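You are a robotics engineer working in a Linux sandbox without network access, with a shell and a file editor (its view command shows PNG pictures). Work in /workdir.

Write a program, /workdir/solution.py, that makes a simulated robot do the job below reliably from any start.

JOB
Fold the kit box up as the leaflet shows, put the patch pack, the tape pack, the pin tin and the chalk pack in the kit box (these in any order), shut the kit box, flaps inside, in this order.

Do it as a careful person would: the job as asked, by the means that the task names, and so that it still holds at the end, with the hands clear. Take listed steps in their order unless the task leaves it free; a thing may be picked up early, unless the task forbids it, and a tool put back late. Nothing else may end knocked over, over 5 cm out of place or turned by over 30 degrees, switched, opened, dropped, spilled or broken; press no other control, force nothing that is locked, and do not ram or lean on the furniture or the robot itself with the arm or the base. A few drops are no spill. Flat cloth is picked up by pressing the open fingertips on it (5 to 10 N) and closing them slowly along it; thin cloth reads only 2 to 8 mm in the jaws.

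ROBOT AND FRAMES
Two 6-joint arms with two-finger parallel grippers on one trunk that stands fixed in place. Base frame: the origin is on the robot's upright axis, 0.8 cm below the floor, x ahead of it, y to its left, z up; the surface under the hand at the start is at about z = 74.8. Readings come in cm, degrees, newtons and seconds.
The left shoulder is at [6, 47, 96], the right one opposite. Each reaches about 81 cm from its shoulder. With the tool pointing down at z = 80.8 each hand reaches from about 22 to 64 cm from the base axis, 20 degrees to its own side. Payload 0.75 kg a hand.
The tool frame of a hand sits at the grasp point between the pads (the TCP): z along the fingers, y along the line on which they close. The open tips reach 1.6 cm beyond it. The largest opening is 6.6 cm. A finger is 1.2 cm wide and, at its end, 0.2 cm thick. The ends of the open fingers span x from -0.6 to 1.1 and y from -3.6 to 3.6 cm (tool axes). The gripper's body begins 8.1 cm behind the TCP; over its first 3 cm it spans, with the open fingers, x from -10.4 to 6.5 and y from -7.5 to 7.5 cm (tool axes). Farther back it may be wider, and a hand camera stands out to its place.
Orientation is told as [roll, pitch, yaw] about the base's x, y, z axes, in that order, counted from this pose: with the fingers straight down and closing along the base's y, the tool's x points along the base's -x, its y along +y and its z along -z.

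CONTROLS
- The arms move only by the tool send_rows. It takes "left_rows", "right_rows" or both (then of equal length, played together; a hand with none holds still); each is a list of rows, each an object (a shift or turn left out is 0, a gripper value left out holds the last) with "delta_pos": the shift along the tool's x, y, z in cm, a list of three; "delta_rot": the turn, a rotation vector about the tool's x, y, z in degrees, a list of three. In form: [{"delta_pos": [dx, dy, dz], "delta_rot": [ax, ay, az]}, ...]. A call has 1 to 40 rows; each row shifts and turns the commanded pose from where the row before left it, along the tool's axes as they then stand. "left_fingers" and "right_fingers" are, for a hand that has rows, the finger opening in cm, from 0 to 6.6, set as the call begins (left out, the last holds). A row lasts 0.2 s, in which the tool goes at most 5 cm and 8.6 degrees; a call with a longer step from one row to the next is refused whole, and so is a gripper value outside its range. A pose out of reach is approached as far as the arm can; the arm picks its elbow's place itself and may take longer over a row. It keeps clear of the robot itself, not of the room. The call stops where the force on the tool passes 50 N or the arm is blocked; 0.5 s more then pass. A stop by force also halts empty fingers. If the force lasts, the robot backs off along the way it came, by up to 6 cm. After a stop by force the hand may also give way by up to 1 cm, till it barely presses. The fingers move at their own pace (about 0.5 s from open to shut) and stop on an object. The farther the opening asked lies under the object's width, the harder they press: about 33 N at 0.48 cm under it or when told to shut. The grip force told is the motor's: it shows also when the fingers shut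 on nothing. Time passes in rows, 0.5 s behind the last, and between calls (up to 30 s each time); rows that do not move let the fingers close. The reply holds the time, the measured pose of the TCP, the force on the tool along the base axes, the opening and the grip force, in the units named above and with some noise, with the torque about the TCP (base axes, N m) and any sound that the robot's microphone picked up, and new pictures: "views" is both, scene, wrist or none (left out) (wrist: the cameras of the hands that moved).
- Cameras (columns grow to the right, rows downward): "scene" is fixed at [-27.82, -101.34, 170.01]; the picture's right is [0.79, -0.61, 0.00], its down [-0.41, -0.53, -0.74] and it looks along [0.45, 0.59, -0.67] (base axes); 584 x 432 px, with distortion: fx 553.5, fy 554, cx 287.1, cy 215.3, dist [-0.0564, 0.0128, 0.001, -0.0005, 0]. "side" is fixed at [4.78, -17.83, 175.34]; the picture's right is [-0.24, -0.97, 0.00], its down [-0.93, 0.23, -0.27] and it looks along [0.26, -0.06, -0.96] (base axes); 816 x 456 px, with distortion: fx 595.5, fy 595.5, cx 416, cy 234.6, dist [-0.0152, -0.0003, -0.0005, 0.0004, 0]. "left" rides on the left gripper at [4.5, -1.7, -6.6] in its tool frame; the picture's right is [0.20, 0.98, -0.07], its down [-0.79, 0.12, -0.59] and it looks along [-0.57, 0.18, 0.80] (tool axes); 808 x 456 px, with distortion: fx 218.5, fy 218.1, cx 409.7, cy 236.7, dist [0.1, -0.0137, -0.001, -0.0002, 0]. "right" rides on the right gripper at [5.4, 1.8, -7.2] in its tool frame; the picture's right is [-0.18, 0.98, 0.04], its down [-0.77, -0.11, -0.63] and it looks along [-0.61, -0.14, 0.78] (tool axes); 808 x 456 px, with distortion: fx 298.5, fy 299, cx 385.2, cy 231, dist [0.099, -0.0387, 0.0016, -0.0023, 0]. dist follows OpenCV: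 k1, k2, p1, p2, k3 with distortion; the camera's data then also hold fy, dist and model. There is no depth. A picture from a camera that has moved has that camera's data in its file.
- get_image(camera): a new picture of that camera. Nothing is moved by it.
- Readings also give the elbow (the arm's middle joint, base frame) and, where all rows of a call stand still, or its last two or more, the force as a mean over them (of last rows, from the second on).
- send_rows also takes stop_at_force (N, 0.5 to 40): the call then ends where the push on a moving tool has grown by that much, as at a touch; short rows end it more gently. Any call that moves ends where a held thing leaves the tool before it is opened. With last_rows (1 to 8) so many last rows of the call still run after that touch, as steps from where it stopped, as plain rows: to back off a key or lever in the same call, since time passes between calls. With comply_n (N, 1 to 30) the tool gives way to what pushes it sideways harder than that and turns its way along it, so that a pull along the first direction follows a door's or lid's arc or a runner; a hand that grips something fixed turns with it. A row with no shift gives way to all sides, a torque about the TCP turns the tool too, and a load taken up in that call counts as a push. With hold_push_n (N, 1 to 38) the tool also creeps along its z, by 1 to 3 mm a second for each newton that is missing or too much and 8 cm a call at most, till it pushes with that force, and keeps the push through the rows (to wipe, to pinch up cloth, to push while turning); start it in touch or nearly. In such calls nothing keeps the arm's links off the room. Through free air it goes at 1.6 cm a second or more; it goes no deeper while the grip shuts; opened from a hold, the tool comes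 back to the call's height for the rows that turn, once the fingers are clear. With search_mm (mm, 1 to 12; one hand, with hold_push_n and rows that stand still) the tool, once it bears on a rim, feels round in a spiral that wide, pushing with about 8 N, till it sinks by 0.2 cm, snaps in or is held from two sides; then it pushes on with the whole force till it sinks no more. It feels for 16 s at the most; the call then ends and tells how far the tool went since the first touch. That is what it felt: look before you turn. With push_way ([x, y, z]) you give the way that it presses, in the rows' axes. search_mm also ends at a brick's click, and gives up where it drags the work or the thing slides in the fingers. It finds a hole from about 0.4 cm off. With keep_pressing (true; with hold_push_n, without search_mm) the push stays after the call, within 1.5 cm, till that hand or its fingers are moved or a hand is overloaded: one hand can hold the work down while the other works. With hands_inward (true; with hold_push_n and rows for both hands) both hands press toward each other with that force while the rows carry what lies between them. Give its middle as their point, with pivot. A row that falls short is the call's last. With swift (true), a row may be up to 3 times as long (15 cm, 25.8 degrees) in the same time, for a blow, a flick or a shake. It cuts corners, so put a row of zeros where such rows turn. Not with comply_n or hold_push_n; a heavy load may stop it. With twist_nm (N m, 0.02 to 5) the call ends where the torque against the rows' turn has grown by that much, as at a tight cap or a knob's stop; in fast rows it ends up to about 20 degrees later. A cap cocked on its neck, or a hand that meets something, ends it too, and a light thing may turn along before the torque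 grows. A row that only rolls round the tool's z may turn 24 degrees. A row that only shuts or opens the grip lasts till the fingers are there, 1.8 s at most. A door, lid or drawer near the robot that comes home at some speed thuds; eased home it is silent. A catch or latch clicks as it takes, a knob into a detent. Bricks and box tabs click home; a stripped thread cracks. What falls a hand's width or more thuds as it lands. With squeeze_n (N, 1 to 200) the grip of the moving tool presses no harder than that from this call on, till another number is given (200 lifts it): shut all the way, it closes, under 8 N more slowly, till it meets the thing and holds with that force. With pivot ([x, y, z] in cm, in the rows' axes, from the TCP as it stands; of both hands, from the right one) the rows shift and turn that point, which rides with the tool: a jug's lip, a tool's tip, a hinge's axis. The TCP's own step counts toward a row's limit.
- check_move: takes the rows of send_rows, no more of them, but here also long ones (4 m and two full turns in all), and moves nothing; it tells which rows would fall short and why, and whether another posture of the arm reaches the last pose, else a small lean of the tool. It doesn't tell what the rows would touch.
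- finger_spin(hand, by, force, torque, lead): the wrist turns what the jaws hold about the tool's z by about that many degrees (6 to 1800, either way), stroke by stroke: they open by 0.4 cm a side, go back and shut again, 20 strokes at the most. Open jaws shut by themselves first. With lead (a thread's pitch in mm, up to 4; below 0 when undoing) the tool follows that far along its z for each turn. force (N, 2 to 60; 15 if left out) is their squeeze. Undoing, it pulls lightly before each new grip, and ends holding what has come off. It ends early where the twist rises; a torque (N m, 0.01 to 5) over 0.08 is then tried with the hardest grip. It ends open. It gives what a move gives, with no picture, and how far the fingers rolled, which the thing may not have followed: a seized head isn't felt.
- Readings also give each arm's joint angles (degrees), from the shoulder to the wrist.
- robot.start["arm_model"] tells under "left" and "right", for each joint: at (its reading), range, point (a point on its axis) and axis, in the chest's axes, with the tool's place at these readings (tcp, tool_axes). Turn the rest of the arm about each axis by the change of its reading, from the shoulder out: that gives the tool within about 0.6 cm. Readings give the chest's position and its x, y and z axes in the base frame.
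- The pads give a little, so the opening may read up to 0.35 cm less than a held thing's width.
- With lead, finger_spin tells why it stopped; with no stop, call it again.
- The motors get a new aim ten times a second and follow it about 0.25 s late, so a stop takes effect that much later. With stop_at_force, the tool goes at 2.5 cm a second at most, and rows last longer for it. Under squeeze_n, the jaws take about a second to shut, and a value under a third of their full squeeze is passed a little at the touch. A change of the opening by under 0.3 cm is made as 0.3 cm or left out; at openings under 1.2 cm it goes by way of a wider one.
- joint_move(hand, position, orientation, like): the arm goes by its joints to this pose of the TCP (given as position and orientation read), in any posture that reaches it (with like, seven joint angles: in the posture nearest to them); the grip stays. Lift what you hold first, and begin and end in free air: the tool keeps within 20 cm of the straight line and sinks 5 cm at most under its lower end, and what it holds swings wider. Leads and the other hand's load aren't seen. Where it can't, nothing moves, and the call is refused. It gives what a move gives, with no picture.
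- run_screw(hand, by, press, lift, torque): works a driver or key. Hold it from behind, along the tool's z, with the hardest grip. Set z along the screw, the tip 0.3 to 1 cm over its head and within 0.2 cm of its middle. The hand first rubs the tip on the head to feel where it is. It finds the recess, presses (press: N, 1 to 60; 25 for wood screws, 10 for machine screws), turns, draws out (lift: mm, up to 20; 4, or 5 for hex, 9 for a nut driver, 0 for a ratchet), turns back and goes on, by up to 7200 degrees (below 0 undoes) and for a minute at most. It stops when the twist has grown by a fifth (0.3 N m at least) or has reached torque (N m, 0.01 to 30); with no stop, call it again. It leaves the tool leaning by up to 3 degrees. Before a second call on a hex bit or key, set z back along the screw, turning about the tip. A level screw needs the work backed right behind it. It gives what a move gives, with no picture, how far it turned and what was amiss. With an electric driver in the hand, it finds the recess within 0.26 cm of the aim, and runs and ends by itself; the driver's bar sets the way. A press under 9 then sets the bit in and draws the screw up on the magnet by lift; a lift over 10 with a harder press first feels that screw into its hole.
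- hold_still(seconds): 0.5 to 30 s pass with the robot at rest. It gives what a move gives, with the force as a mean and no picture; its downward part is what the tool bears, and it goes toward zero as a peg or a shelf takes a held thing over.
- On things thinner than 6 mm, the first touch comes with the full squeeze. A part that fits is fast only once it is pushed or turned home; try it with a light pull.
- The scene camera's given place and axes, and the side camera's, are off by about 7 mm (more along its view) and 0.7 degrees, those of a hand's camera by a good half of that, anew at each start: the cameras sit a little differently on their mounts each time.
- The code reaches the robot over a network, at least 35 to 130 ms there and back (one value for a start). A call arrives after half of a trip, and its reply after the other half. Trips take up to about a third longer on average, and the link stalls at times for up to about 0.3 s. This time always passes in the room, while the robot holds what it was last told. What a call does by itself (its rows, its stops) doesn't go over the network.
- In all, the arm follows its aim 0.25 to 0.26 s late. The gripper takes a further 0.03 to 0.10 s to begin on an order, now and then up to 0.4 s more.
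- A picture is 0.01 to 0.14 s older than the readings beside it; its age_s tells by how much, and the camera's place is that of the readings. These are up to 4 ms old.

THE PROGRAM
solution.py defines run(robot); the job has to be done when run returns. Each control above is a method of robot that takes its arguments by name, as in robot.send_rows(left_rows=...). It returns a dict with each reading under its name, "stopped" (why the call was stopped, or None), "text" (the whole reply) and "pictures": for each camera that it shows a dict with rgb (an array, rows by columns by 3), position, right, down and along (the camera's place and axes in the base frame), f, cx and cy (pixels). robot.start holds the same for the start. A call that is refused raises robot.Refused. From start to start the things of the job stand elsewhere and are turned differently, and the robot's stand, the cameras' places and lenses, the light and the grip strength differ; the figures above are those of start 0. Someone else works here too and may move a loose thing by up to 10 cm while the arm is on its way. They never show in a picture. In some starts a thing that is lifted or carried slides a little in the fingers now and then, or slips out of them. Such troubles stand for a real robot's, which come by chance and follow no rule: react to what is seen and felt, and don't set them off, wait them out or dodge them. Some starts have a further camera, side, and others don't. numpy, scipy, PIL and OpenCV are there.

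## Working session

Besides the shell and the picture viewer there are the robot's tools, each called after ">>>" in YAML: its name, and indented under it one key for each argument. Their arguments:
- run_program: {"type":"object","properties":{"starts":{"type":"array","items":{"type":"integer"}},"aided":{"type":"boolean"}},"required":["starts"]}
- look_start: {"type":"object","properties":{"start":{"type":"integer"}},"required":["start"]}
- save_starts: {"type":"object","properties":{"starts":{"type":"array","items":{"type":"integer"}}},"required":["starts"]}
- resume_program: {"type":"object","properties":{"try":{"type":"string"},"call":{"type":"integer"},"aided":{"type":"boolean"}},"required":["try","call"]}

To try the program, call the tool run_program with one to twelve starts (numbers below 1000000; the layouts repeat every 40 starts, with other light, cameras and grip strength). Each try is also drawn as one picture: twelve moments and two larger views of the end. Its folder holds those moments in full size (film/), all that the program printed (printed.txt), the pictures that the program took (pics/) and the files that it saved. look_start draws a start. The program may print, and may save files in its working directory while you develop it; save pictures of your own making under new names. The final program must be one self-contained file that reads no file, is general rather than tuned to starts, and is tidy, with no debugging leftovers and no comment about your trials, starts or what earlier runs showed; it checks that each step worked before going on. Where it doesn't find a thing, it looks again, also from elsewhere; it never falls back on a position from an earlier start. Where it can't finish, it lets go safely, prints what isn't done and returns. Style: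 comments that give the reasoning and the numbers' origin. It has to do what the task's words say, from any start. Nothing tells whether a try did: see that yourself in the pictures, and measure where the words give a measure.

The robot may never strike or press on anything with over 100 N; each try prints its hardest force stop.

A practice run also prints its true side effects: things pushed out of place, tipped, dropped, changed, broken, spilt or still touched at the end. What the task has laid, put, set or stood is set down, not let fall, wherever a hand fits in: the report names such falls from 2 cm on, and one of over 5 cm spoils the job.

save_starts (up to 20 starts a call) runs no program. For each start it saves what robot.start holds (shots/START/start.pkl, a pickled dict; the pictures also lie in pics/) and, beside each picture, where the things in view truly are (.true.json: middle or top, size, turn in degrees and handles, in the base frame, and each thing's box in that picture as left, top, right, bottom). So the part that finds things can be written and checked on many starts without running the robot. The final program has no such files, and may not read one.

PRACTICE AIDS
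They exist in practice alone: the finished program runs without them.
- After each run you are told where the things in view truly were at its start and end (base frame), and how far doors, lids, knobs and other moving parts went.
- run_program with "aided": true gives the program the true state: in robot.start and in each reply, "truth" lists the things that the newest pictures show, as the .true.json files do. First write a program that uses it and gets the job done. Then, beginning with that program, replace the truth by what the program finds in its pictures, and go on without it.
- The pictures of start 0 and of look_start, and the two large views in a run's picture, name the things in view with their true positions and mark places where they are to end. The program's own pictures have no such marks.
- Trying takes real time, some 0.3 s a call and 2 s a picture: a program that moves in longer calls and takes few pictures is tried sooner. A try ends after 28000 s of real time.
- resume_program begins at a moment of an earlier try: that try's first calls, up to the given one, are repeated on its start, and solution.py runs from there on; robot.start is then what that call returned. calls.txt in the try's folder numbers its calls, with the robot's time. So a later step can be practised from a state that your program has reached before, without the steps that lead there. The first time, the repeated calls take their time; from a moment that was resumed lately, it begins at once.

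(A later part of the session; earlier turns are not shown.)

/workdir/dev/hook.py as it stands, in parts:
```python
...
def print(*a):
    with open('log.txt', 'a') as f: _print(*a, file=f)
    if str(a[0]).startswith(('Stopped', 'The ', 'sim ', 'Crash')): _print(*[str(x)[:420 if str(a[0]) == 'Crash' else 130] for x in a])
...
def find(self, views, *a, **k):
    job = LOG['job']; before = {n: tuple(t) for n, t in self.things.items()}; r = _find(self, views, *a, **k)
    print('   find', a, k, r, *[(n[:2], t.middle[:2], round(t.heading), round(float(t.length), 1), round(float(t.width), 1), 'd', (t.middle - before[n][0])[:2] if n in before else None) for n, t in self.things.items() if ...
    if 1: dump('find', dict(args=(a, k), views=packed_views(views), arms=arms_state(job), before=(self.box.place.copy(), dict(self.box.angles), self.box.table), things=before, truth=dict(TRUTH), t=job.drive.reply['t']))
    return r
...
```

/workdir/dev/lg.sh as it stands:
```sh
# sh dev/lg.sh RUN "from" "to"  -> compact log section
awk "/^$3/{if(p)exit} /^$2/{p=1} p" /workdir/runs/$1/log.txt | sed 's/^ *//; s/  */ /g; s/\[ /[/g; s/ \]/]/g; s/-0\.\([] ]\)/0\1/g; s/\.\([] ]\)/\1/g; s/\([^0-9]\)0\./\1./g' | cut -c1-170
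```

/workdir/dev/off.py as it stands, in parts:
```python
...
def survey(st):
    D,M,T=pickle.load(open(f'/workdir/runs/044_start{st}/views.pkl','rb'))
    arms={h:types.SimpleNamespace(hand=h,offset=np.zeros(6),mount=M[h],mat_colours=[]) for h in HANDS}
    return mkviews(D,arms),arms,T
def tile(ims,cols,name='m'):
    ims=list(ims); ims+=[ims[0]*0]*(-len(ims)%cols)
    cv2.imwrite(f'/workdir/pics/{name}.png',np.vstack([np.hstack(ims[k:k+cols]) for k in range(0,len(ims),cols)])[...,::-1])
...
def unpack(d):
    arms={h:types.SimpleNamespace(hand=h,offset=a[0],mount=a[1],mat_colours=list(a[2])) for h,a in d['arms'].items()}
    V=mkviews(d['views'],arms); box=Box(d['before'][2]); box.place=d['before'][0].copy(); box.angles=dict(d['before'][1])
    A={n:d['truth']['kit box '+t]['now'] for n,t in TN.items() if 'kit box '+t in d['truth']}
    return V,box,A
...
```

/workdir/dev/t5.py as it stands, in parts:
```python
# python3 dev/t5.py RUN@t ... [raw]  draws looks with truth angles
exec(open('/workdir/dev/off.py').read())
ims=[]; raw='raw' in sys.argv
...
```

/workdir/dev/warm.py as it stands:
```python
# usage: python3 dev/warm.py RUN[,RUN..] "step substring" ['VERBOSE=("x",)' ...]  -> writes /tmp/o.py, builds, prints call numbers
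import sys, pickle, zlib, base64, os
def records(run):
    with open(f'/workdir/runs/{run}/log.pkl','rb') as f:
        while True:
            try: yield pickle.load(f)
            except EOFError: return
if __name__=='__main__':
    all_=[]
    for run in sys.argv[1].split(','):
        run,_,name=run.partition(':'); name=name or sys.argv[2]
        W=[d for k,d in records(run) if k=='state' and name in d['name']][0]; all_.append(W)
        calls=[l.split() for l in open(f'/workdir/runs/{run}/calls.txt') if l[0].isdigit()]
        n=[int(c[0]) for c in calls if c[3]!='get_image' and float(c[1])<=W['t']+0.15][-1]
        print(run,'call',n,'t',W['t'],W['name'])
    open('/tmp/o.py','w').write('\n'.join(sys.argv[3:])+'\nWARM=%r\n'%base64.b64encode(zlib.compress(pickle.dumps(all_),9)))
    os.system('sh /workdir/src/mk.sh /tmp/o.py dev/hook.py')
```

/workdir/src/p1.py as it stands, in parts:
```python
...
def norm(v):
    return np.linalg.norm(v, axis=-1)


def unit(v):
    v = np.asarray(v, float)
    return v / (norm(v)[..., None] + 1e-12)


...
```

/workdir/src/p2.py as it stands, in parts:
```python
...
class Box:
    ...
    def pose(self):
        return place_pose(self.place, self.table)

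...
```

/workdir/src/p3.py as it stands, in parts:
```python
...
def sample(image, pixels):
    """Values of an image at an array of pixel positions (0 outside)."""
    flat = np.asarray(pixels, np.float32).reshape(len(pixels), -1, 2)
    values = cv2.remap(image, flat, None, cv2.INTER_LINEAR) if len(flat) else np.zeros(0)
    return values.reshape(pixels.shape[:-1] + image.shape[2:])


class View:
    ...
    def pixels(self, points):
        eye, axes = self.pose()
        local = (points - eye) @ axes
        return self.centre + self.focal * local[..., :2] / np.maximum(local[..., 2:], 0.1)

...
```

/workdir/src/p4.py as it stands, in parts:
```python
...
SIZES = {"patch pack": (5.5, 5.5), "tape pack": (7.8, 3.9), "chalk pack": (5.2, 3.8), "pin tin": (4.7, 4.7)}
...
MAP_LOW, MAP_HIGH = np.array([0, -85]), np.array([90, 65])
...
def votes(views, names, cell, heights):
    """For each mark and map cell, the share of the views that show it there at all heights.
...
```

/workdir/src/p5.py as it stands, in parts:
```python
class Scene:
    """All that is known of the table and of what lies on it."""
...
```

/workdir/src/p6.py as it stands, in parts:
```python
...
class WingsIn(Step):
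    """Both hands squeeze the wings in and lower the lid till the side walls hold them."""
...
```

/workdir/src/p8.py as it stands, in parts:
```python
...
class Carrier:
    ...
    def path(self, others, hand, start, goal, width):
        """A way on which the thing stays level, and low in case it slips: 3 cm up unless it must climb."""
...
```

>>> run_program:
  starts: [122,123,124,125,126,127,129,130]
  aided: true

```text
start 122: the program ran to its end; ended at 273 s after 140 calls; force stops 0; side effects: none; picture: runs/053_start122/film.png
truly, at the start (base frame, cm): kit box middle [35.9, -30.5, 73.3], turned 158.0 degrees; patch pack middle [40.0, -4.7, 74.1], turned 81.0 degrees; kit box inside top [35.8, -30.6, 73.5], turned 158.0 degrees; tape pack middle [50.2, 9.4, 74.1], turned 95.0 degrees; pin tin middle [42.8, 16.6, 74.2], turned 48.0 degrees; chalk pack middle [50.6, -8.3, 74.1], turned 157.0 degrees; kit box front wall middle [39.9, -20.4, 73.3], turned to -0.0 degrees (shut 90.0, open 0.0); kit box wall top middle [41.0, -17.7, 73.3], turned to -0.0 degrees (shut 90.0, open 0.0); kit box inner wall middle [42.1, -14.9, 73.3], turned to -0.0 degrees (shut 90.0, open 0.0); kit box left front ear middle [50.4, -24.7, 73.3], turned to -0.0 degrees (shut 90.0, open 0.0); kit box left side middle [46.4, -34.7, 73.3], turned to -0.0 degrees (shut 90.0, open 0.0); kit box right front ear middle [29.4, -16.3, 73.3], turned to -0.0 degrees (shut 90.0, open 0.0); kit box right side middle [25.4, -26.3, 73.3], turned to -0.0 degrees (shut 90.0, open 0.0); kit box back wall middle [31.9, -40.5, 73.3], turned to -0.0 degrees (shut 90.0, open 0.0); side wall middle [48.1, 23.9, 78.9], turned -127.0 degrees; kit box left back ear middle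 [42.4, -44.7, 73.3], turned to 0.0 degrees (shut 90.0, open 0.0)
truly, at the end (base frame, cm): kit box middle [35.9, -30.5, 73.3], turned 158.0 degrees; patch pack middle [40.0, -4.7, 74.1], turned 81.0 degrees; kit box inside top [35.8, -30.6, 73.5], turned 158.0 degrees; tape pack middle [50.2, 9.4, 74.1], turned 95.0 degrees; pin tin middle [42.8, 16.6, 74.2], turned 48.0 degrees; chalk pack middle [50.6, -8.3, 74.1], turned 157.0 degrees; kit box back wall middle [31.9, -40.5, 73.3], turned to -0.0 degrees (shut 90.0, open 0.0); kit box right back ear middle [21.4, -36.3, 73.3], turned to 0.0 degrees (shut 90.0, open 0.0); kit box lid middle [28.1, -50.1, 73.3], turned to 0.0 degrees (shut 90.0, open 0.0); rod collar middle [37.2, 37.9, 73.7], turned 108.0 degrees; kit box right lid wing middle [18.4, -46.6, 73.3], turned to 0.0 degrees (shut 90.0, open 0.0); reel rod middle [49.4, 40.5, 79.9], turned 73.0 degrees; kit box left back ear middle [42.4, -44.7, 73.3], turned to 0.0 degrees (shut 90.0, open 0.0); kit box right side middle [25.4, -26.3, 73.3], turned to -0.0 degrees (shut 90.0, open 0.0); kit box left lid wing middle [37.5, -54.2, 73.3], turned to 0.0 degrees (shut 90.0, open 0.0); kit box lid flap middle [24.4, -59.2, 73.3], turned to 0.0 degrees (shut 90.0, open 0.0)
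truly, parts that move: kit box front wall turns from 90 (shut) to 0 (open) degrees: -0 at the start, -0 to -0 on the way, -0 at the end; kit box wall top turns from 90 (shut) to 0 (open) degrees: -0 at the start, -0 to -0 on the way, -0 at the end; kit box inner wall turns from 90 (shut) to 0 (open) degrees: -0 at the start, -0 to -0 on the way, -0 at the end; kit box left front ear turns from 90 (shut) to 0 (open) degrees: -0 at the start, -0 to -0 on the way, -0 at the end; kit box left side turns from 90 (shut) to 0 (open) degrees: -0 at the start, -0 to -0 on the way, -0 at the end; kit box right front ear turns from 90 (shut) to 0 (open) degrees: -0 at the start, -0 to -0 on the way, -0 at the end; kit box right side turns from 90 (shut) to 0 (open) degrees: -0 at the start, -0 to -0 on the way, -0 at the end; kit box back wall turns from 90 (shut) to 0 (open) degrees: -0 at the start, -0 to -0 on the way, -0 at the end
Stopped: the pin tin is nowhere to be seen. Not done: folding up the far side; folding up the near side; folding up the inner; tur
sim 272 real 169

start 123: the program ran to its end; ended at 2666 s after 1807 calls; force stops 1, the hardest at 50 N; side effects: none; picture: runs/053_start123/film.png
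truly, at the start (base frame, cm): kit box middle [39.1, -20.7, 73.8], turned -166.0 degrees; patch pack middle [42.5, 11.8, 74.7], turned 136.0 degrees; kit box inside top [39.2, -20.9, 74.0], turned -166.0 degrees; tape pack middle [41.3, 24.5, 74.5], turned -87.0 degrees; pin tin middle [64.2, 9.2, 74.7], turned -92.0 degrees; chalk pack middle [32.9, 10.2, 74.6], turned 158.0 degrees; kit box inner wall middle [35.0, -4.4, 73.8], turned to -0.0 degrees (shut 90.0, open 0.0); side wall middle [50.5, 34.4, 79.5], turned -99.0 degrees; kit box front wall middle [36.5, -10.2, 73.8], turned to -0.0 degrees (shut 90.0, open 0.0); kit box wall top middle [35.7, -7.3, 73.8], turned to -0.0 degrees (shut 90.0, open 0.0); kit box right front ear middle [25.5, -13.0, 73.8], turned to -0.0 degrees (shut 90.0, open 0.0); kit box left front ear middle [47.5, -7.5, 73.8], turned to -0.0 degrees (shut 90.0, open 0.0); kit box right side middle [28.2, -23.5, 73.8], turned to -0.0 degrees (shut 90.0, open 0.0); slotted block middle [50.9, 37.2, 74.8], turned -99.0 degrees; side wall middle [51.4, 40.0, 79.5], turned -99.0 degrees; kit box left side middle [50.1, -17.9, 73.8], turned to -0.0 degrees (shut 90.0, open 0.0)
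truly, at the end (base frame, cm): kit box middle [36.6, 8.3, 73.8], turned 175.0 degrees; patch pack middle [33.3, 6.0, 75.0], turned 176.0 degrees; kit box inside top [36.6, 8.2, 74.0], turned 175.0 degrees; tape pack middle [34.4, 11.1, 74.8], turned -5.0 degrees; pin tin middle [41.5, 10.3, 75.0], turned -21.0 degrees; chalk pack middle [39.7, 5.0, 74.9], turned 175.0 degrees; kit box left lid wing middle [44.4, -11.4, 80.9], turned to 56.8 degrees (shut 90.0, open 0.0); kit box lid flap middle [34.4, -19.2, 85.1], turned to 11.7 degrees (shut 90.0, open 0.0); kit box lid middle [35.0, -11.3, 79.3], turned to 19.6 degrees (shut 90.0, open 0.0); kit box right lid wing middle [25.8, -9.9, 80.9], turned to 57.8 degrees (shut 90.0, open 0.0); kit box left back ear middle [41.7, 0.1, 76.5], turned to 90.7 degrees (shut 90.0, open 0.0); kit box back wall middle [35.7, -2.4, 74.5], turned to 13.7 degrees (shut 90.0, open 0.0); kit box right back ear middle [30.2, 1.2, 76.5], turned to 93.0 degrees (shut 90.0, open 0.0); kit box left side middle [45.3, 7.6, 76.5], turned to 88.8 degrees (shut 90.0, open 0.0); kit box right side middle [27.9, 9.0, 76.5], turned to 88.7 degrees (shut 90.0, open 0.0); kit box wall top middle [37.2, 16.2, 79.2], turned to 76.5 degrees (shut 90.0, open 0.0)
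truly, parts that move: kit box inner wall turns from 90 (shut) to 0 (open) degrees: -0 at the start, -0.3 to 133.9 on the way, 102.5 at the end; kit box front wall turns from 90 (shut) to 0 (open) degrees: -0 at the start, -0.1 to 92 on the way, 89.6 at the end; kit box wall top turns from 90 (shut) to 0 (open) degrees: -0 at the start, -0.4 to 80.6 on the way, 76.5 at the end; kit box right front ear turns from 90 (shut) to 0 (open) degrees: -0 at the start, -10.6 to 154.3 on the way, 89.6 at the end; kit box left front ear turns from 90 (shut) to 0 (open) degrees: -0 at the start, -24.3 to 161.4 on the way, 89.6 at the end; kit box right side turns from 90 (shut) to 0 (open) degrees: -0 at the start, -0 to 139.7 on the way, 88.7 at the end; kit box left side turns from 90 (shut) to 0 (open) degrees: -0 at the start, -0.1 to 145 on the way, 88.8 at the end; kit box back wall turns from 90 (shut) to 0 (open) degrees: -0 at the start, -1.6 to 90.6 on the way, 13.7 at the end
Crash armth"], outside)
           ~~~~~~^^^^^^^^^^^^^^^^^^^^^^^^^^^^^^
  File "solution.py", line 544, in sample
    values = cv2.remap(image, flat, None, cv2.INTER_LINEAR) if len(flat) else np.zeros(0)
             ~~~~~~~~~^^^^^^^^^^^^^^^^^^^^^^^^^^^^^^^^^^^^^
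cv2.error: OpenCV(4.12.0) /io/opencv/modules/imgproc/src/imgwarp.cpp:1703: error: (-215:Assertion failed) !_map1.empty() in function 'remap'


sim 2666 real 2510

start 124: the program ran to its end; ended at 3209 s after 2207 calls; force stops 0; side effects: none; picture: runs/053_start124/film.png
truly, at the start (base frame, cm): kit box middle [40.8, -18.9, 74.5], turned 170.0 degrees; patch pack middle [35.4, 16.0, 75.4], turned -98.0 degrees; kit box inside top [40.8, -19.1, 74.6], turned 170.0 degrees; tape pack middle [35.5, 5.6, 75.2], turned -8.0 degrees; pin tin middle [52.3, 8.3, 75.3], turned 110.0 degrees; chalk pack middle [54.8, 22.4, 75.3], turned -14.0 degrees; kit box right side middle [29.7, -16.9, 74.5], turned to -0.0 degrees (shut 90.0, open 0.0); kit box right front ear middle [31.6, -6.3, 74.5], turned to -0.0 degrees (shut 90.0, open 0.0); kit box right back ear middle [27.8, -27.5, 74.5], turned to 0.0 degrees (shut 90.0, open 0.0); kit box front wall middle [42.7, -8.3, 74.5], turned to -0.0 degrees (shut 90.0, open 0.0); kit box wall top middle [43.3, -5.3, 74.5], turned to -0.0 degrees (shut 90.0, open 0.0); kit box inner wall middle [43.8, -2.4, 74.5], turned to -0.0 degrees (shut 90.0, open 0.0); kit box back wall middle [38.9, -29.6, 74.5], turned to -0.0 degrees (shut 90.0, open 0.0); kit box right lid wing middle [27.0, -38.2, 74.5], turned to 0.0 degrees (shut 90.0, open 0.0); side wall middle [49.5, 32.2, 80.1], turned -58.0 degrees; kit box left side middle [52.0, -20.9, 74.5], turned to -0.0 degrees (shut 90.0, open 0.0)
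truly, at the end (base frame, cm): kit box middle [58.4, 25.0, 74.5], turned 129.0 degrees; patch pack middle [53.9, 25.4, 75.7], turned 40.0 degrees; kit box inside top [58.3, 24.9, 74.6], turned 129.0 degrees; tape pack middle [58.2, 29.0, 75.5], turned -51.0 degrees; pin tin middle [62.6, 22.7, 75.6], turned 89.0 degrees; chalk pack middle [57.8, 20.3, 75.6], turned -52.0 degrees; rod collar middle [37.4, 40.6, 74.8], turned 117.0 degrees; side wall middle [47.2, 36.6, 80.0], turned -57.0 degrees; kit box right lid wing middle [36.6, 19.2, 78.6], turned to 59.1 degrees (shut 90.0, open 0.0); reel rod middle [49.1, 47.8, 81.1], turned 91.0 degrees; side wall middle [49.4, 33.1, 80.0], turned -57.0 degrees; slotted block middle [48.2, 34.9, 75.5], turned -57.0 degrees; kit box right back ear middle [48.9, 24.6, 77.2], turned to 94.6 degrees (shut 90.0, open 0.0); kit box right side middle [52.9, 31.7, 77.2], turned to 89.3 degrees (shut 90.0, open 0.0); rod block middle [53.4, 47.9, 75.7], turned -89.0 degrees; reel rod middle [57.8, 47.9, 81.1], turned 91.0 degrees
truly, parts that move: kit box right side turns from 90 (shut) to 0 (open) degrees: -0 at the start, -0 to 139.6 on the way, 89.3 at the end; kit box right front ear turns from 90 (shut) to 0 (open) degrees: -0 at the start, -10.2 to 158.6 on the way, 89.6 at the end; kit box right back ear turns from 90 (shut) to 0 (open) degrees: 0 at the start, -10.2 to 159.3 on the way, 94.6 at the end; kit box front wall turns from 90 (shut) to 0 (open) degrees: -0 at the start, -0.1 to 91.7 on the way, 89.6 at the end; kit box wall top turns from 90 (shut) to 0 (open) degrees: -0 at the start, -0 to 81.6 on the way, 79.6 at the end; kit box inner wall turns from 90 (shut) to 0 (open) degrees: -0 at the start, -0 to 133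 on the way, 99.5 at the end; kit box back wall turns from 90 (shut) to 0 (open) degrees: -0 at the start, -0.6 to 90.5 on the way, 0.3 at the end; kit box right lid wing turns from 90 (shut) to 0 (open) degrees: 0 at the start, 0 to 109.9 on the way, 59.1 at the end
Stopped: shutting the lid did not succeed. Not done: shutting the lid.
sim 3208 real 2928

start 125: the program ran to its end; ended at 767 s after 512 calls; force stops 0; side effects: none; picture: runs/053_start125/film.png
truly, at the start (base frame, cm): kit box middle [42.7, -12.5, 75.1], turned 160.0 degrees; patch pack middle [47.2, 18.7, 75.9], turned 76.0 degrees; kit box inside top [42.6, -12.6, 75.3], turned 160.0 degrees; tape pack middle [53.5, 31.0, 75.8], turned -157.0 degrees; pin tin middle [38.8, 21.2, 76.0], turned -86.0 degrees; chalk pack middle [37.7, 10.1, 75.8], turned 64.0 degrees; side wall middle [38.3, 38.9, 81.2], turned -66.0 degrees; kit box right side middle [32.0, -8.6, 75.1], turned to -0.0 degrees (shut 90.0, open 0.0); kit box right back ear middle [28.4, -18.7, 75.1], turned to 0.0 degrees (shut 90.0, open 0.0); side wall middle [35.8, 44.4, 81.2], turned -66.0 degrees; kit box right front ear middle [35.7, 1.5, 75.1], turned to -0.0 degrees (shut 90.0, open 0.0); slotted block middle [37.0, 41.7, 76.2], turned -66.0 degrees; kit box inner wall middle [48.4, 3.3, 75.1], turned to -0.0 degrees (shut 90.0, open 0.0); kit box back wall middle [39.0, -22.6, 75.1], turned to -0.0 degrees (shut 90.0, open 0.0); kit box wall top middle [47.4, 0.5, 75.1], turned to -0.0 degrees (shut 90.0, open 0.0); kit box right lid wing middle [25.8, -29.2, 75.1], turned to 0.0 degrees (shut 90.0, open 0.0)
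truly, at the end (base frame, cm): kit box middle [38.2, -12.5, 75.1], turned 155.0 degrees; patch pack middle [47.2, 18.7, 75.9], turned 76.0 degrees; kit box inside top [38.1, -12.7, 75.3], turned 155.0 degrees; tape pack middle [53.5, 31.0, 75.8], turned -157.0 degrees; pin tin middle [38.8, 21.2, 76.0], turned -86.0 degrees; chalk pack middle [27.8, 18.9, 75.8], turned -1.0 degrees; side wall middle [35.8, 44.4, 81.2], turned -66.0 degrees; side wall middle [38.3, 38.9, 81.2], turned -66.0 degrees; kit box lid flap middle [25.2, -40.6, 75.1], turned to 0.0 degrees (shut 90.0, open 0.0); slotted block middle [37.0, 41.7, 76.2], turned -66.0 degrees; kit box lid middle [29.3, -31.7, 75.1], turned to -0.0 degrees (shut 90.0, open 0.0); reel rod middle [38.7, 55.0, 81.5], turned 87.0 degrees; kit box left lid wing middle [38.5, -36.3, 75.1], turned to 0.0 degrees (shut 90.0, open 0.0); rod collar middle [20.9, 50.1, 75.4], turned 108.0 degrees; rod collar middle [29.3, 53.1, 75.4], turned 67.0 degrees; kit box right lid wing middle [19.9, -27.7, 75.1], turned to -0.0 degrees (shut 90.0, open 0.0)
truly, parts that move: kit box right side turns from 90 (shut) to 0 (open) degrees: -0 at the start, -0 to -0 on the way, 0 at the end; kit box right back ear turns from 90 (shut) to 0 (open) degrees: 0 at the start, 0 to 0 on the way, 0 at the end; kit box right front ear turns from 90 (shut) to 0 (open) degrees: -0 at the start, -0 to -0 on the way, 0 at the end; kit box inner wall turns from 90 (shut) to 0 (open) degrees: -0 at the start, -0 to -0 on the way, -0 at the end; kit box back wall turns from 90 (shut) to 0 (open) degrees: -0 at the start, -0 to -0 on the way, 0 at the end; kit box wall top turns from 90 (shut) to 0 (open) degrees: -0 at the start, -0 to -0 on the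 way, -0 at the end; kit box right lid wing turns from 90 (shut) to 0 (open) degrees: 0 at the start, 0 to 0 on the way, -0 at the end; kit box lid flap turns from 90 (shut) to 0 (open) degrees: 0 at the start, 0 to 0 on the way, 0 at the end
Stopped: folding up the far side did not succeed. Not done: folding up the far side; folding up the near side; folding up the inne
sim 767 real 643

start 126: the program ran to its end; ended at 3026 s after 1951 calls; force stops 1, the hardest at 50 N; side effects: none; picture: runs/053_start126/film.png
truly, at the start (base frame, cm): kit box middle [37.3, -30.7, 73.3], turned 146.0 degrees; patch pack middle [52.6, -5.4, 74.1], turned -117.0 degrees; kit box inside top [37.2, -30.9, 73.4], turned 146.0 degrees; tape pack middle [62.0, -10.4, 74.0], turned 35.0 degrees; pin tin middle [44.3, 7.6, 74.1], turned 90.0 degrees; chalk pack middle [38.5, -2.9, 74.0], turned -78.0 degrees; side wall middle [51.6, 14.1, 79.4], turned -151.0 degrees; kit box left side middle [46.7, -37.0, 73.3], turned to -0.0 degrees (shut 90.0, open 0.0); side wall middle [57.0, 17.1, 79.4], turned -151.0 degrees; kit box front wall middle [43.3, -21.7, 73.3], turned to -0.0 degrees (shut 90.0, open 0.0); kit box left front ear middle [52.7, -28.0, 73.3], turned to -0.0 degrees (shut 90.0, open 0.0); leaflet middle [65.5, -41.3, 86.4], turned -101.0 degrees; slotted block middle [54.3, 15.6, 74.4], turned -151.0 degrees; kit box back wall middle [31.3, -39.7, 73.3], turned to -0.0 degrees (shut 90.0, open 0.0); kit box wall top middle [45.0, -19.2, 73.3], turned to -0.0 degrees (shut 90.0, open 0.0); kit box left back ear middle [40.8, -45.9, 73.3], turned to 0.0 degrees (shut 90.0, open 0.0)
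truly, at the end (base frame, cm): kit box middle [36.0, -0.5, 73.3], turned -137.0 degrees; patch pack middle [35.5, -4.8, 74.4], turned 44.0 degrees; kit box inside top [36.1, -0.6, 73.4], turned -137.0 degrees; tape pack middle [31.7, 0.7, 74.3], turned -144.0 degrees; pin tin middle [37.2, 4.1, 74.4], turned 28.0 degrees; chalk pack middle [52.3, 8.0, 74.0], turned -66.0 degrees; kit box right lid wing middle [40.3, -18.5, 83.2], turned to 63.4 degrees (shut 90.0, open 0.0); rod collar middle [45.1, 27.2, 73.6], turned 43.0 degrees; kit box lid flap middle [50.9, -16.4, 90.3], turned to 33.0 degrees (shut 90.0, open 0.0); rod collar middle [49.6, 32.5, 73.6], turned 61.0 degrees; reel rod middle [60.0, 30.8, 80.1], turned 51.0 degrees; kit box wall top middle [30.7, 5.2, 78.6], turned to 83.6 degrees (shut 90.0, open 0.0); kit box lid middle [47.9, -13.2, 81.9], turned to 29.1 degrees (shut 90.0, open 0.0); side wall middle [52.7, 14.7, 79.4], turned -146.0 degrees; kit box front wall middle [30.4, 5.5, 76.0], turned to 89.5 degrees (shut 90.0, open 0.0); kit box inner wall middle [30.9, 4.9, 76.1], turned to 95.6 degrees (shut 90.0, open 0.0)
truly, parts that move: kit box left side turns from 90 (shut) to 0 (open) degrees: -0 at the start, -0 to 140.6 on the way, 90.6 at the end; kit box front wall turns from 90 (shut) to 0 (open) degrees: -0 at the start, -0.1 to 90.6 on the way, 89.5 at the end; kit box left front ear turns from 90 (shut) to 0 (open) degrees: -0 at the start, -12.4 to 153.6 on the way, 89.6 at the end; kit box back wall turns from 90 (shut) to 0 (open) degrees: -0 at the start, -0.8 to 29.7 on the way, 25.8 at the end; kit box wall top turns from 90 (shut) to 0 (open) degrees: -0 at the start, -0.2 to 89.4 on the way, 83.6 at the end; kit box left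 back ear turns from 90 (shut) to 0 (open) degrees: 0 at the start, -12.3 to 159.9 on the way, 94.4 at the end; kit box right side turns from 90 (shut) to 0 (open) degrees: -0 at the start, -0 to 142.2 on the way, 91.4 at the end; kit box inner wall turns from 90 (shut) to 0 (open) degrees: -0 at the start, -0 to 138.4 on the way, 95.6 at the end
Stopped: packing the chalk pack did not succeed. Not done: packing the chalk pack; bringing the lid's wings inside; bending the tu
sim 3026 real 2840

start 127: the program ran to its end; ended at 289 s after 141 calls; force stops 0; side effects: none; picture: runs/053_start127/film.png
truly, at the start (base frame, cm): kit box middle [46.0, -13.9, 74.5], turned -177.0 degrees; patch pack middle [32.3, 20.3, 75.3], turned -45.0 degrees; kit box inside top [46.0, -14.0, 74.6], turned -177.0 degrees; tape pack middle [41.9, 31.8, 75.2], turned 143.0 degrees; pin tin middle [30.7, 7.2, 75.3], turned 177.0 degrees; chalk pack middle [54.9, 25.2, 75.2], turned 154.0 degrees; kit box right front ear middle [34.1, -3.8, 74.5], turned to -0.0 degrees (shut 90.0, open 0.0); kit box right side middle [34.7, -14.5, 74.5], turned to -0.0 degrees (shut 90.0, open 0.0); side wall middle [44.8, 42.0, 80.1], turned -90.0 degrees; kit box front wall middle [45.4, -3.1, 74.5], turned to -0.0 degrees (shut 90.0, open 0.0); kit box wall top middle [45.2, -0.1, 74.5], turned to -0.0 degrees (shut 90.0, open 0.0); kit box inner wall middle [45.0, 2.9, 74.5], turned to -0.0 degrees (shut 90.0, open 0.0); kit box right back ear middle [35.4, -25.3, 74.5], turned to 0.0 degrees (shut 90.0, open 0.0); side wall middle [44.8, 47.7, 80.1], turned -90.0 degrees; slotted block middle [44.8, 44.8, 75.5], turned -90.0 degrees; kit box back wall middle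 [46.6, -24.7, 74.5], turned to -0.0 degrees (shut 90.0, open 0.0)
truly, at the end (base frame, cm): kit box middle [46.0, -13.9, 74.5], turned -177.0 degrees; patch pack middle [32.3, 20.3, 75.3], turned -45.0 degrees; kit box inside top [46.0, -14.0, 74.6], turned -177.0 degrees; tape pack middle [41.9, 31.8, 75.2], turned 143.0 degrees; pin tin middle [30.7, 7.2, 75.3], turned 177.0 degrees; chalk pack middle [54.9, 25.2, 75.2], turned 154.0 degrees; reel rod middle [33.8, 55.0, 81.4], turned 106.0 degrees; side wall middle [44.8, 42.0, 80.1], turned -90.0 degrees; rod collar middle [25.5, 49.7, 74.9], turned 113.0 degrees; kit box right lid wing middle [37.0, -35.9, 74.5], turned to 0.0 degrees (shut 90.0, open 0.0); side wall middle [44.8, 47.7, 80.1], turned -90.0 degrees; reel rod middle [42.6, 57.6, 81.4], turned 106.0 degrees; rod collar middle [25.9, 56.3, 74.9], turned 152.0 degrees; slotted block middle [44.8, 44.8, 75.5], turned -90.0 degrees; kit box right back ear middle [35.4, -25.3, 74.5], turned to 0.0 degrees (shut 90.0, open 0.0); rod block middle [38.2, 56.3, 75.8], turned -74.0 degrees
truly, parts that move: kit box right front ear turns from 90 (shut) to 0 (open) degrees: -0 at the start, -0 to -0 on the way, -0 at the end; kit box right side turns from 90 (shut) to 0 (open) degrees: -0 at the start, -0 to -0 on the way, -0 at the end; kit box front wall turns from 90 (shut) to 0 (open) degrees: -0 at the start, -0 to -0 on the way, -0 at the end; kit box wall top turns from 90 (shut) to 0 (open) degrees: -0 at the start, -0 to -0 on the way, -0 at the end; kit box inner wall turns from 90 (shut) to 0 (open) degrees: -0 at the start, -0 to -0 on the way, -0 at the end; kit box right back ear turns from 90 (shut) to 0 (open) degrees: 0 at the start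, 0 to 0 on the way, 0 at the end; kit box back wall turns from 90 (shut) to 0 (open) degrees: -0 at the start, -0 to -0 on the way, -0 at the end; kit box left front ear turns from 90 (shut) to 0 (open) degrees: -0 at the start, -0 to -0 on the way, -0 at the end
Stopped: the pin tin is nowhere to be seen. Not done: folding up the far side; folding up the near side; folding up the inner; tur
sim 288 real 179

start 129: the program ran to its end; ended at 1079 s after 701 calls; force stops 1, the hardest at 53 N; side effects: none; picture: runs/053_start129/film.png
truly, at the start (base frame, cm): kit box middle [37.7, -17.7, 73.3], turned -179.0 degrees; patch pack middle [47.9, 6.9, 74.2], turned -89.0 degrees; kit box inside top [37.7, -17.9, 73.4], turned -179.0 degrees; tape pack middle [58.4, 16.3, 74.1], turned 94.0 degrees; pin tin middle [38.1, 20.8, 74.1], turned 155.0 degrees; chalk pack middle [34.9, 8.1, 74.1], turned -49.0 degrees; side wall middle [45.1, 28.4, 79.1], turned -120.0 degrees; kit box front wall middle [37.4, -6.9, 73.3], turned to -0.0 degrees (shut 90.0, open 0.0); side wall middle [48.0, 33.4, 79.1], turned -120.0 degrees; kit box wall top middle [37.3, -3.9, 73.3], turned to -0.0 degrees (shut 90.0, open 0.0); kit box left side middle [49.0, -17.4, 73.3], turned to -0.0 degrees (shut 90.0, open 0.0); slotted block middle [46.5, 30.9, 74.3], turned -120.0 degrees; kit box left front ear middle [48.7, -6.7, 73.3], turned to -0.0 degrees (shut 90.0, open 0.0); kit box inner wall middle [37.2, -1.0, 73.3], turned to -0.0 degrees (shut 90.0, open 0.0); kit box right side middle [26.3, -18.0, 73.3], turned to -0.0 degrees (shut 90.0, open 0.0); kit box right front ear middle [26.1, -7.3, 73.3], turned to -0.0 degrees (shut 90.0, open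 0.0)
truly, at the end (base frame, cm): kit box middle [38.1, -6.3, 73.3], turned -172.0 degrees; patch pack middle [27.9, 24.9, 74.2], turned -180.0 degrees; kit box inside top [38.1, -6.4, 73.4], turned -172.0 degrees; tape pack middle [58.4, 16.3, 74.1], turned 94.0 degrees; pin tin middle [38.1, 20.8, 74.1], turned 155.0 degrees; chalk pack middle [30.1, 32.7, 74.1], turned -61.0 degrees; reel rod middle [37.3, 44.1, 80.3], turned 100.0 degrees; rod collar middle [27.6, 41.3, 73.7], turned 135.0 degrees; reel rod middle [46.4, 45.7, 80.3], turned 100.0 degrees; side wall middle [45.1, 28.4, 79.1], turned -120.0 degrees; rod collar middle [25.5, 50.9, 73.7], turned 106.0 degrees; side wall middle [48.0, 33.4, 79.1], turned -120.0 degrees; rod block middle [41.9, 44.9, 74.6], turned -80.0 degrees; kit box right lid wing middle [30.9, -28.9, 73.3], turned to 0.6 degrees (shut 90.0, open 0.0); kit box lid flap middle [42.3, -36.9, 73.3], turned to 0.6 degrees (shut 90.0, open 0.0); slotted block middle [46.5, 30.9, 74.3], turned -120.0 degrees
truly, parts that move: kit box front wall turns from 90 (shut) to 0 (open) degrees: -0 at the start, -0.1 to 0.4 on the way, 0.1 at the end; kit box wall top turns from 90 (shut) to 0 (open) degrees: -0 at the start, -0.1 to 15.3 on the way, 2.9 at the end; kit box left side turns from 90 (shut) to 0 (open) degrees: -0 at the start, -0 to 141.4 on the way, 83.6 at the end; kit box left front ear turns from 90 (shut) to 0 (open) degrees: -0 at the start, -14.1 to -0 on the way, -0.6 at the end; kit box inner wall turns from 90 (shut) to 0 (open) degrees: -0 at the start, -0 to 137.8 on the way, 81.1 at the end; kit box right side turns from 90 (shut) to 0 (open) degrees: -0 at the start, -0 to 139.6 on the way, 82.9 at the end; kit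 box right front ear turns from 90 (shut) to 0 (open) degrees: -0 at the start, -10.3 to 1.1 on the way, 0.3 at the end; kit box back wall turns from 90 (shut) to 0 (open) degrees: -0 at the start, -1.7 to -0 on the way, -0 at the end
Stopped: turning in the near back ear did not succeed. Not done: turning in the near back ear; turning in the far front ear; turni
sim 1079 real 1055

start 130: the program ran to its end; ended at 2320 s after 1602 calls; force stops 0; side effects: none; picture: runs/053_start130/film.png
truly, at the start (base frame, cm): kit box middle [41.6, -17.6, 74.0], turned 172.0 degrees; patch pack middle [37.7, 22.1, 74.8], turned -26.0 degrees; kit box inside top [41.6, -17.7, 74.1], turned 172.0 degrees; tape pack middle [41.1, 5.8, 74.7], turned -18.0 degrees; pin tin middle [31.1, 10.8, 74.8], turned 168.0 degrees; chalk pack middle [52.2, 15.4, 74.7], turned -151.0 degrees; side wall middle [48.5, 29.4, 79.7], turned -142.0 degrees; side wall middle [53.0, 33.0, 79.7], turned -142.0 degrees; slotted block middle [50.7, 31.2, 75.0], turned -142.0 degrees; kit box right front ear middle [31.8, -5.4, 74.0], turned to -0.0 degrees (shut 90.0, open 0.0); kit box right side middle [30.4, -16.0, 74.0], turned to -0.0 degrees (shut 90.0, open 0.0); kit box front wall middle [43.1, -6.8, 74.0], turned to -0.0 degrees (shut 90.0, open 0.0); kit box wall top middle [43.5, -3.9, 74.0], turned to -0.0 degrees (shut 90.0, open 0.0); reel rod middle [47.2, 47.8, 81.0], turned 87.0 degrees; kit box inner wall middle [43.9, -1.0, 74.0], turned to -0.0 degrees (shut 90.0, open 0.0); kit box right back ear middle [28.9, -26.7, 74.0], turned to 0.0 degrees (shut 90.0, open 0.0)
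truly, at the end (base frame, cm): kit box middle [35.7, 1.0, 74.0], turned 148.0 degrees; patch pack middle [32.9, 1.6, 75.1], turned 146.0 degrees; kit box inside top [35.6, 0.8, 74.1], turned 148.0 degrees; tape pack middle [35.5, 6.0, 75.0], turned 146.0 degrees; pin tin middle [40.8, 1.1, 75.2], turned 32.0 degrees; chalk pack middle [37.6, -3.1, 75.0], turned 57.0 degrees; kit box lid flap middle [28.2, -10.8, 94.7], turned to 38.4 degrees (shut 90.0, open 0.0); rod collar middle [29.3, 48.4, 74.3], turned 135.0 degrees; rod collar middle [34.9, 48.0, 74.3], turned 102.0 degrees; reel rod middle [47.2, 47.8, 81.0], turned 87.0 degrees; kit box left lid wing middle [37.1, -13.8, 85.9], turned to 64.1 degrees (shut 90.0, open 0.0); side wall middle [48.5, 29.4, 79.7], turned -142.0 degrees; kit box lid middle [28.5, -10.4, 85.3], turned to 33.2 degrees (shut 90.0, open 0.0); side wall middle [53.0, 33.0, 79.7], turned -142.0 degrees; slotted block middle [50.7, 31.2, 75.0], turned -142.0 degrees; reel rod middle [56.5, 47.3, 81.0], turned 87.0 degrees
truly, parts that move: kit box right front ear turns from 90 (shut) to 0 (open) degrees: -0 at the start, -14 to 157.9 on the way, 89.9 at the end; kit box right side turns from 90 (shut) to 0 (open) degrees: -0 at the start, -0 to 141.4 on the way, 89.9 at the end; kit box front wall turns from 90 (shut) to 0 (open) degrees: -0 at the start, -0.1 to 94.2 on the way, 89.7 at the end; kit box wall top turns from 90 (shut) to 0 (open) degrees: -0 at the start, -0.2 to 81.6 on the way, 75.3 at the end; kit box inner wall turns from 90 (shut) to 0 (open) degrees: -0 at the start, -0 to 130.4 on the way, 103.7 at the end; kit box right back ear turns from 90 (shut) to 0 (open) degrees: 0 at the start, -13.9 to 156.1 on the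 way, 93 at the end; kit box back wall turns from 90 (shut) to 0 (open) degrees: -0 at the start, -1.2 to 90.5 on the way, 45.3 at the end; kit box left front ear turns from 90 (shut) to 0 (open) degrees: -0 at the start, -18.8 to 158.4 on the way, 89.6 at the end
Stopped: bringing the lid's wings inside did not succeed. Not done: bringing the lid's wings inside; bending the tuck flap in; shu
sim 2319 real 2288
```

```bash
cd /workdir
cat > dev/sm.sh <<'EOF'
# sh dev/sm.sh RUN ["from" ["to"]] -> log without the moves
sh /workdir/dev/lg.sh $1 "${2:- *[a-z]}" "${3:-zzz}" | grep -v -E '^[mw] [lr] \[' | sed 's/np.float64//g; s/array//g; s/folding up the //; s/turning in the //; s/ |$//; s/ | $//' | cut -c1-150
EOF
sh dev/sm.sh 053_start125 | uniq -c | head -30; sh dev/sm.sh 053_start129 "turning"
```

```text
      1 calibrate .94
      1 find () {} True
      1 calibrate .93
      2 find () {} True
      1 far side
      1 setting the chalk pack aside
      1 find ('chalk pack',) {'within': 12} True ('ch', ([37.8, 10.1]), 63, 4.9, 3.7, 'd', ([.3, 0]))
      1 the move was stopped in row 3 (right hand): the held thing left the tool; the commanded pose is now the measured one
      1 [258] look .94 [41.3 -11.8 -19.8] d[-1.5 .5 -.2] fs=0(0)
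      1 the panel's edge slipped off the finger
      1 [290] look .88 [40.6 -11.8 -20.7] d[-.7 .1 -.9] fs=0(0)
      1 moving the box to [42.0, -22.0, -7.5]
      1 [322] look .12 [43.7 -19.1 -20.8] d[1.7 2.9 -13.3]
      1 [343] look .11 [43.6 -19.1 -21] d[1.6 2.9 -13.5]
      1 [343] look6 .93 [40.6 -12 -20.8] d[-1.4 10 -13.3]
      1 [343] look13 .92 [40.6 -12 -20.9] d[-1.4 10 -13.4]
      1 the panel's edge slipped off the finger
      1 [383] look .94 [39.7 -11.6 -21.6] d[-.9 .3 -.8] fs=0(0)
      1 moving the box to [42.0, -22.0, -7.5]
      1 [416] look .10 [42.6 -19.3 -21.8] d[.6 2.7 -14.3]
      1 [437] look .11 [42.6 -19.3 -21.9] d[.6 2.7 -14.4]
      1 [437] look6 .83 [39.6 -12.1 -21.7] d[-2.4 9.9 -14.2]
      1 [437] look13 .92 [39.7 -12 -21.8] d[-2.3 10 -14.3]
      1 the panel's edge slipped off the finger
      1 [479] look .93 [39.3 -11.9 -22.4] d[-.3 .1 -.6] fs=0(0)
      1 moving the box to [42.0, -22.0, -7.5]
      1 [512] look .10 [42.2 -19.5 -22.4] d[.2 2.5 -14.9]
      1 [534] look .12 [42.3 -19.3 -22.4] d[.3 2.7 -14.9]
      1 [534] look6 .90 [39.3 -12.1 -22.4] d[-2.7 9.9 -14.9]
      1 [534] look13 .90 [39.3 -12.1 -22.5] d[-2.7 9.9 -15]
far back ear
setting the chalk pack aside
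find ('chalk pack',) {'within': 12} True ('ch', ([34.9, 8.3]), 131, 5.3, 3.9, 'd', ([.1, .2]))
moving the box to [38.0, -6.0, 7.5]
[633] look .83 [38 -6 7.9] d[0 0 .4]
[705] look .87 [38 -6 7.8] d[0 0 0] fs=85(83) fbe=96(94)
near back ear
[777] look .87 [38 -6 7.9] d[0 0 0] ns=75(82) nbe=2(93)
[849] look .89 [37.9 -6 7.9] d[0 0 0] ns=75(82) nbe=2(95)
[921] look .92 [37.9 -6 8] d[0 0 .1] ns=75(82) nbe=2(95)
[993] look .87 [38 -6 7.9] d[0 0 0] ns=76(82) nbe=1(96)
[1065] look .85 [38.1 -6.1 7.8] d[.1 -.2 -.1] ns=75(82) nbe=2(96)
Stopped: near back ear did not succeed Not done: turning in the near back ear; turning in the far front ear; turning in the near front ear; lifting th
sim 1079 real 1055
```

```bash
cd /workdir && cat > dev/t8.py <<'EOF'
# things finder on the logged surveys: python3 dev/t8.py 'glob' [draw]
exec(open('/workdir/dev/off.py').read())
ims=[]
for run in sorted(os.path.basename(p) for g in sys.argv[1].split(',') for p in glob.glob('/workdir/runs/'+g)):
    F=[]
    for k,d in records(run):
        if k=='find' and len(d['views'])>15: F=[d]; break
    if not F: continue
    d=F[0]; V,box,A=unpack(d); S=Scene(); S.box=box; S.find(V)
    print(run,*['%s:%s'%(n[:2],'%.1f %.1fx%.1f'%(norm((S.things[n].middle-d['truth'][n]['centre'])[:2]),S.things[n].length,S.things[n].width) if n in S.things else 'NONE') for n in SIZES])
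    if 'draw' in sys.argv:
        c=np.array(d['truth']['pin tin']['centre']); sh=votes(V,['pin tin'],0.2,[box.table+2.1])['pin tin']; i,j=((c[:2]-MAP_LOW)/0.2).astype(int)
        ims.append(cv2.resize(np.dstack([np.uint8(sh[i-20:i+20,j-20:j+20]*255)]*3),(160,160),interpolation=0)); n=0
        for v in sorted(V,key=lambda v:-unit(v.pose()[0]-c)[2]):
            p=v.pixels(c[None]); 
            if sample(v.clear,p)[0] and n<5: n+=1; ims.append(cv2.resize(cv2.getRectSubPix(v.rgb,(80,80),tuple(p[0].tolist())),(160,160)))
        ims+=[ims[0]*0]*(5-n)
if ims: tile(ims,6)
EOF
python3 dev/t8.py '053*122,053*127,053*123,053*130' draw
```

```text
053_start122 pa:0.2 5.2x5.2 ta:0.1 8.1x3.8 ch:0.4 4.8x3.6 pi:NONE
053_start123 pa:0.3 5.5x5.2 ta:0.1 7.9x3.9 ch:0.4 5.5x4.4 pi:0.5 4.3x4.0
053_start127 pa:0.2 5.5x5.3 ta:0.1 7.4x3.4 ch:0.4 5.3x3.8 pi:NONE
053_start130 pa:0.4 5.9x5.7 ta:0.3 7.9x3.9 ch:0.3 5.6x4.3 pi:0.3 4.1x3.9
```

View /workdir/pics/m.png

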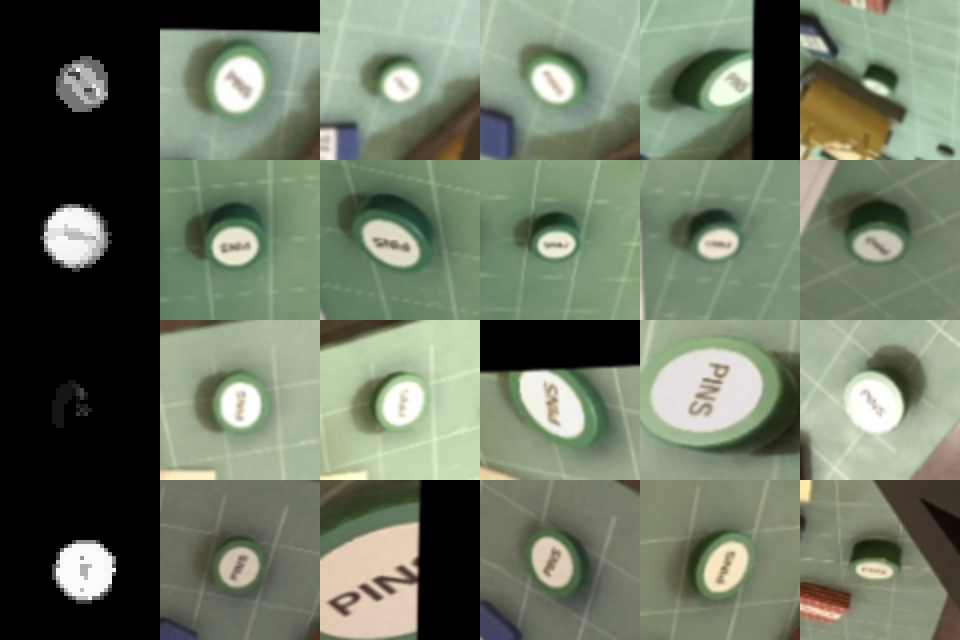

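```bash
cd /workdir && sh dev/lg.sh 053_start125 "folding up the far" zzz | sed -n '9,52p' | cut -c1-100; for r in 123 124 126 129 130; do sh dev/lg.sh 053_start$r "folding up the far side" "folding up the near" | grep -E "^m r" | sed -n '5,12p' | awk '{printf "%s ", $0; print ""}' | sed 's/.*F\[/F[/' | tr '\n' '|'; echo; done
```

```text
m l [-24.5 24.6 .4] e[-.1 0 0] F[1 0 1] w3.67/7 
m l [-24.5 24.5 .3] e[-.1 0 -.1] F[1 0 1] w4.47/0 
m l [-24.5 24.5 9.1] e[-.1 0 .1] F[1 0 -2] w4.47/0 
m r [10.9 0 .7] e[-.1 0 -.1] F[1 2 1] w6.60/0 
m r [10.9 -.1 .3] e[-.1 -.1 .1] F[-4 -6 5] w6.58/0 
m r [10.9 -.1 .2] e[-.1 -.1 .1] F[-5 -5 21] w6.53/0 
m r [11.4 -.1 .2] e[.3 -.1 .1] F[2 1 17] w5.12/8 
the move was stopped in row 3 (right hand): the held thing left the tool; the commanded pose is now 
m r [11.1 -.7 8.8] e[-.1 -.1 -.2] F[1 0 -3] w1.22/0 
[258] look .94 [41.3 -11.8 -19.8] d[-1.5 .5 -.2] fs=0(0) |
m r [11.1 0 .8] e[.1 0 0] F[0 0 2] w6.60/0 
m r [11.2 .1 .2] e[.1 .1 .1] F[0 0 4] w6.58/0 
m r [11.2 .1 .2] e[.1 .1 .1] F[-1 -1 19] w6.58/0 
m r [11.2 .1 .2] e[.2 .1 .1] F[-2 -3 23] w6.58/0 
m r [11.3 0 .2] e[.2 0 .1] F[-1 -3 20] w5.33/8 
m r [11.1 -.5 .3] e[.8 -.5 .2] F[6 3 6] w4.47/3 
m r [9.5 -.4 .4] e[-.3 -.4 -.2] F[-1 -2 18] w.39/0 
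the panel's edge slipped off the finger
m r [9.7 -.1 9.1] e[-.1 -.1 .1] F[0 1 -2] w.00/17 
[290] look .88 [40.6 -11.8 -20.7] d[-.7 .1 -.9] fs=0(0) |
moving the box to [42.0, -22.0, -7.5]
m r [-.2 -.1 .9] e[-.2 -.1 -.1] F[0 1 2] w6.60/0 
m r [-.2 -.3 .3] e[-.2 -.3 0] F[-3 -5 7] w6.58/0 
m r [-.1 -.2 .3] e[-.1 -.2 0] F[-4 -6 16] w6.55/0 
m r [-2.5 9.2 .3] e[-.3 .6 0] F[1 4 2] w6.58/0 
m r [-2.3 7.3 .3] e[-.6 .7 0] F[2 7 5] w6.58/0 
m r [-1.9 6 .3] e[-1 1 0] F[1 7 8] w6.58/0 
m r [-1.2 4.5 .3] e[-1 1.2 0] F[0 7 10] w6.55/0 
m r [-.7 2.9 .3] e[-.9 1.2 0] F[1 7 11] w6.58/0 
m r [-.3 1.3 .3] e[-.8 1.1 0] F[2 7 10] w6.58/0 
m r [.1 0 .3] e[-.8 1.2 0] F[2 8 10] w6.58/0 
m r [.1 .1 .3] e[.1 .1 0] F[-4 -3 20] w6.58/0 
m r [-.1 0 8.9] e[-.1 0 -.1] F[0 0 -3] w6.60/0 
[322] look .12 [43.7 -19.1 -20.8] d[1.7 2.9 -13.3] |
[343] look .11 [43.6 -19.1 -21] d[1.6 2.9 -13.5] |
[343] look6 .93 [40.6 -12 -20.8] d[-1.4 10 -13.3] |
[343] look13 .92 [40.6 -12 -20.9] d[-1.4 10 -13.4] |
m r [11 -.1 .9] e[0 -.1 .1] F[1 2 1] w6.60/0 
m r [10.9 -.2 .2] e[-.1 -.2 .1] F[-6 -7 9] w6.55/0 
m r [11 -.2 .2] e[0 -.2 .1] F[-7 -10 21] w6.50/0 
m r [11.3 -.2 .2] e[.3 -.2 .1] F[1 -2 19] w5.28/8 
m r [11.1 -.5 .3] e[.8 -.5 .1] F[5 4 5] w3.95/2 
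m r [10.2 -.6 .5] e[.6 -.6 -.1] F[4 2 15] w1.72/0 
the panel's edge slipped off the finger
F[6 0 7] w6.53/0  |F[7 -1 8] w6.53/0  |F[7 0 7] w6.53/0  |F[7 -2 10] w6.53/0  |F[6 -4 13] w6.53/0  |F[7 -3 13] w6.50/0  |F[6 6 8] w6.53/0  |F[0 -1 -2] w6.60/0  |
F[-7 -5 22] w6.53/0  |F[-1 -2 22] w6.30/7  |F[5 4 11] w6.30/7  |F[6 4 16] w6.22/8 fs=14 |F[5 4 19] w6.11/8 fs=26 |F[6 4 24] w5.98/8 fs=38 |F[1 1 31] w5.82/8 fs=50 |F[5 2 27] w5.50/7 fs=60 |
F[-1 -3 22] w5.63/8  |F[7 3 7] w5.47/9  |F[8 5 11] w5.44/7 fs=13 |F[9 5 18] w5.38/8 fs=23 |F[5 1 33] w5.31/9 fs=34 |F[7 2 30] w5.25/9 fs=44 |F[6 3 28] w5.15/8 fs=54 |F[2 -1 6] w6.43/0 fs=28 |
F[-2 -2 21] w6.53/0  |F[-2 -2 26] w6.08/8  |F[8 4 10] w6.01/9  |F[10 6 15] w5.89/8 fs=14 |F[9 4 23] w5.80/9 fs=25 |F[5 3 28] w5.71/8 fs=36 |F[4 2 27] w5.58/9 fs=47 |F[2 1 33] w5.44/9 fs=58 |
F[0 0 25] w6.25/8  |F[8 6 8] w6.23/8  |F[8 7 14] w6.16/7 fs=15 |F[8 7 21] w6.07/9 fs=26 |F[6 4 21] w5.92/9 fs=38 |F[7 5 25] w5.78/9 fs=50 |F[5 4 31] w5.60/8 fs=60 |F[1 0 8] w6.46/0 fs=32 |
```

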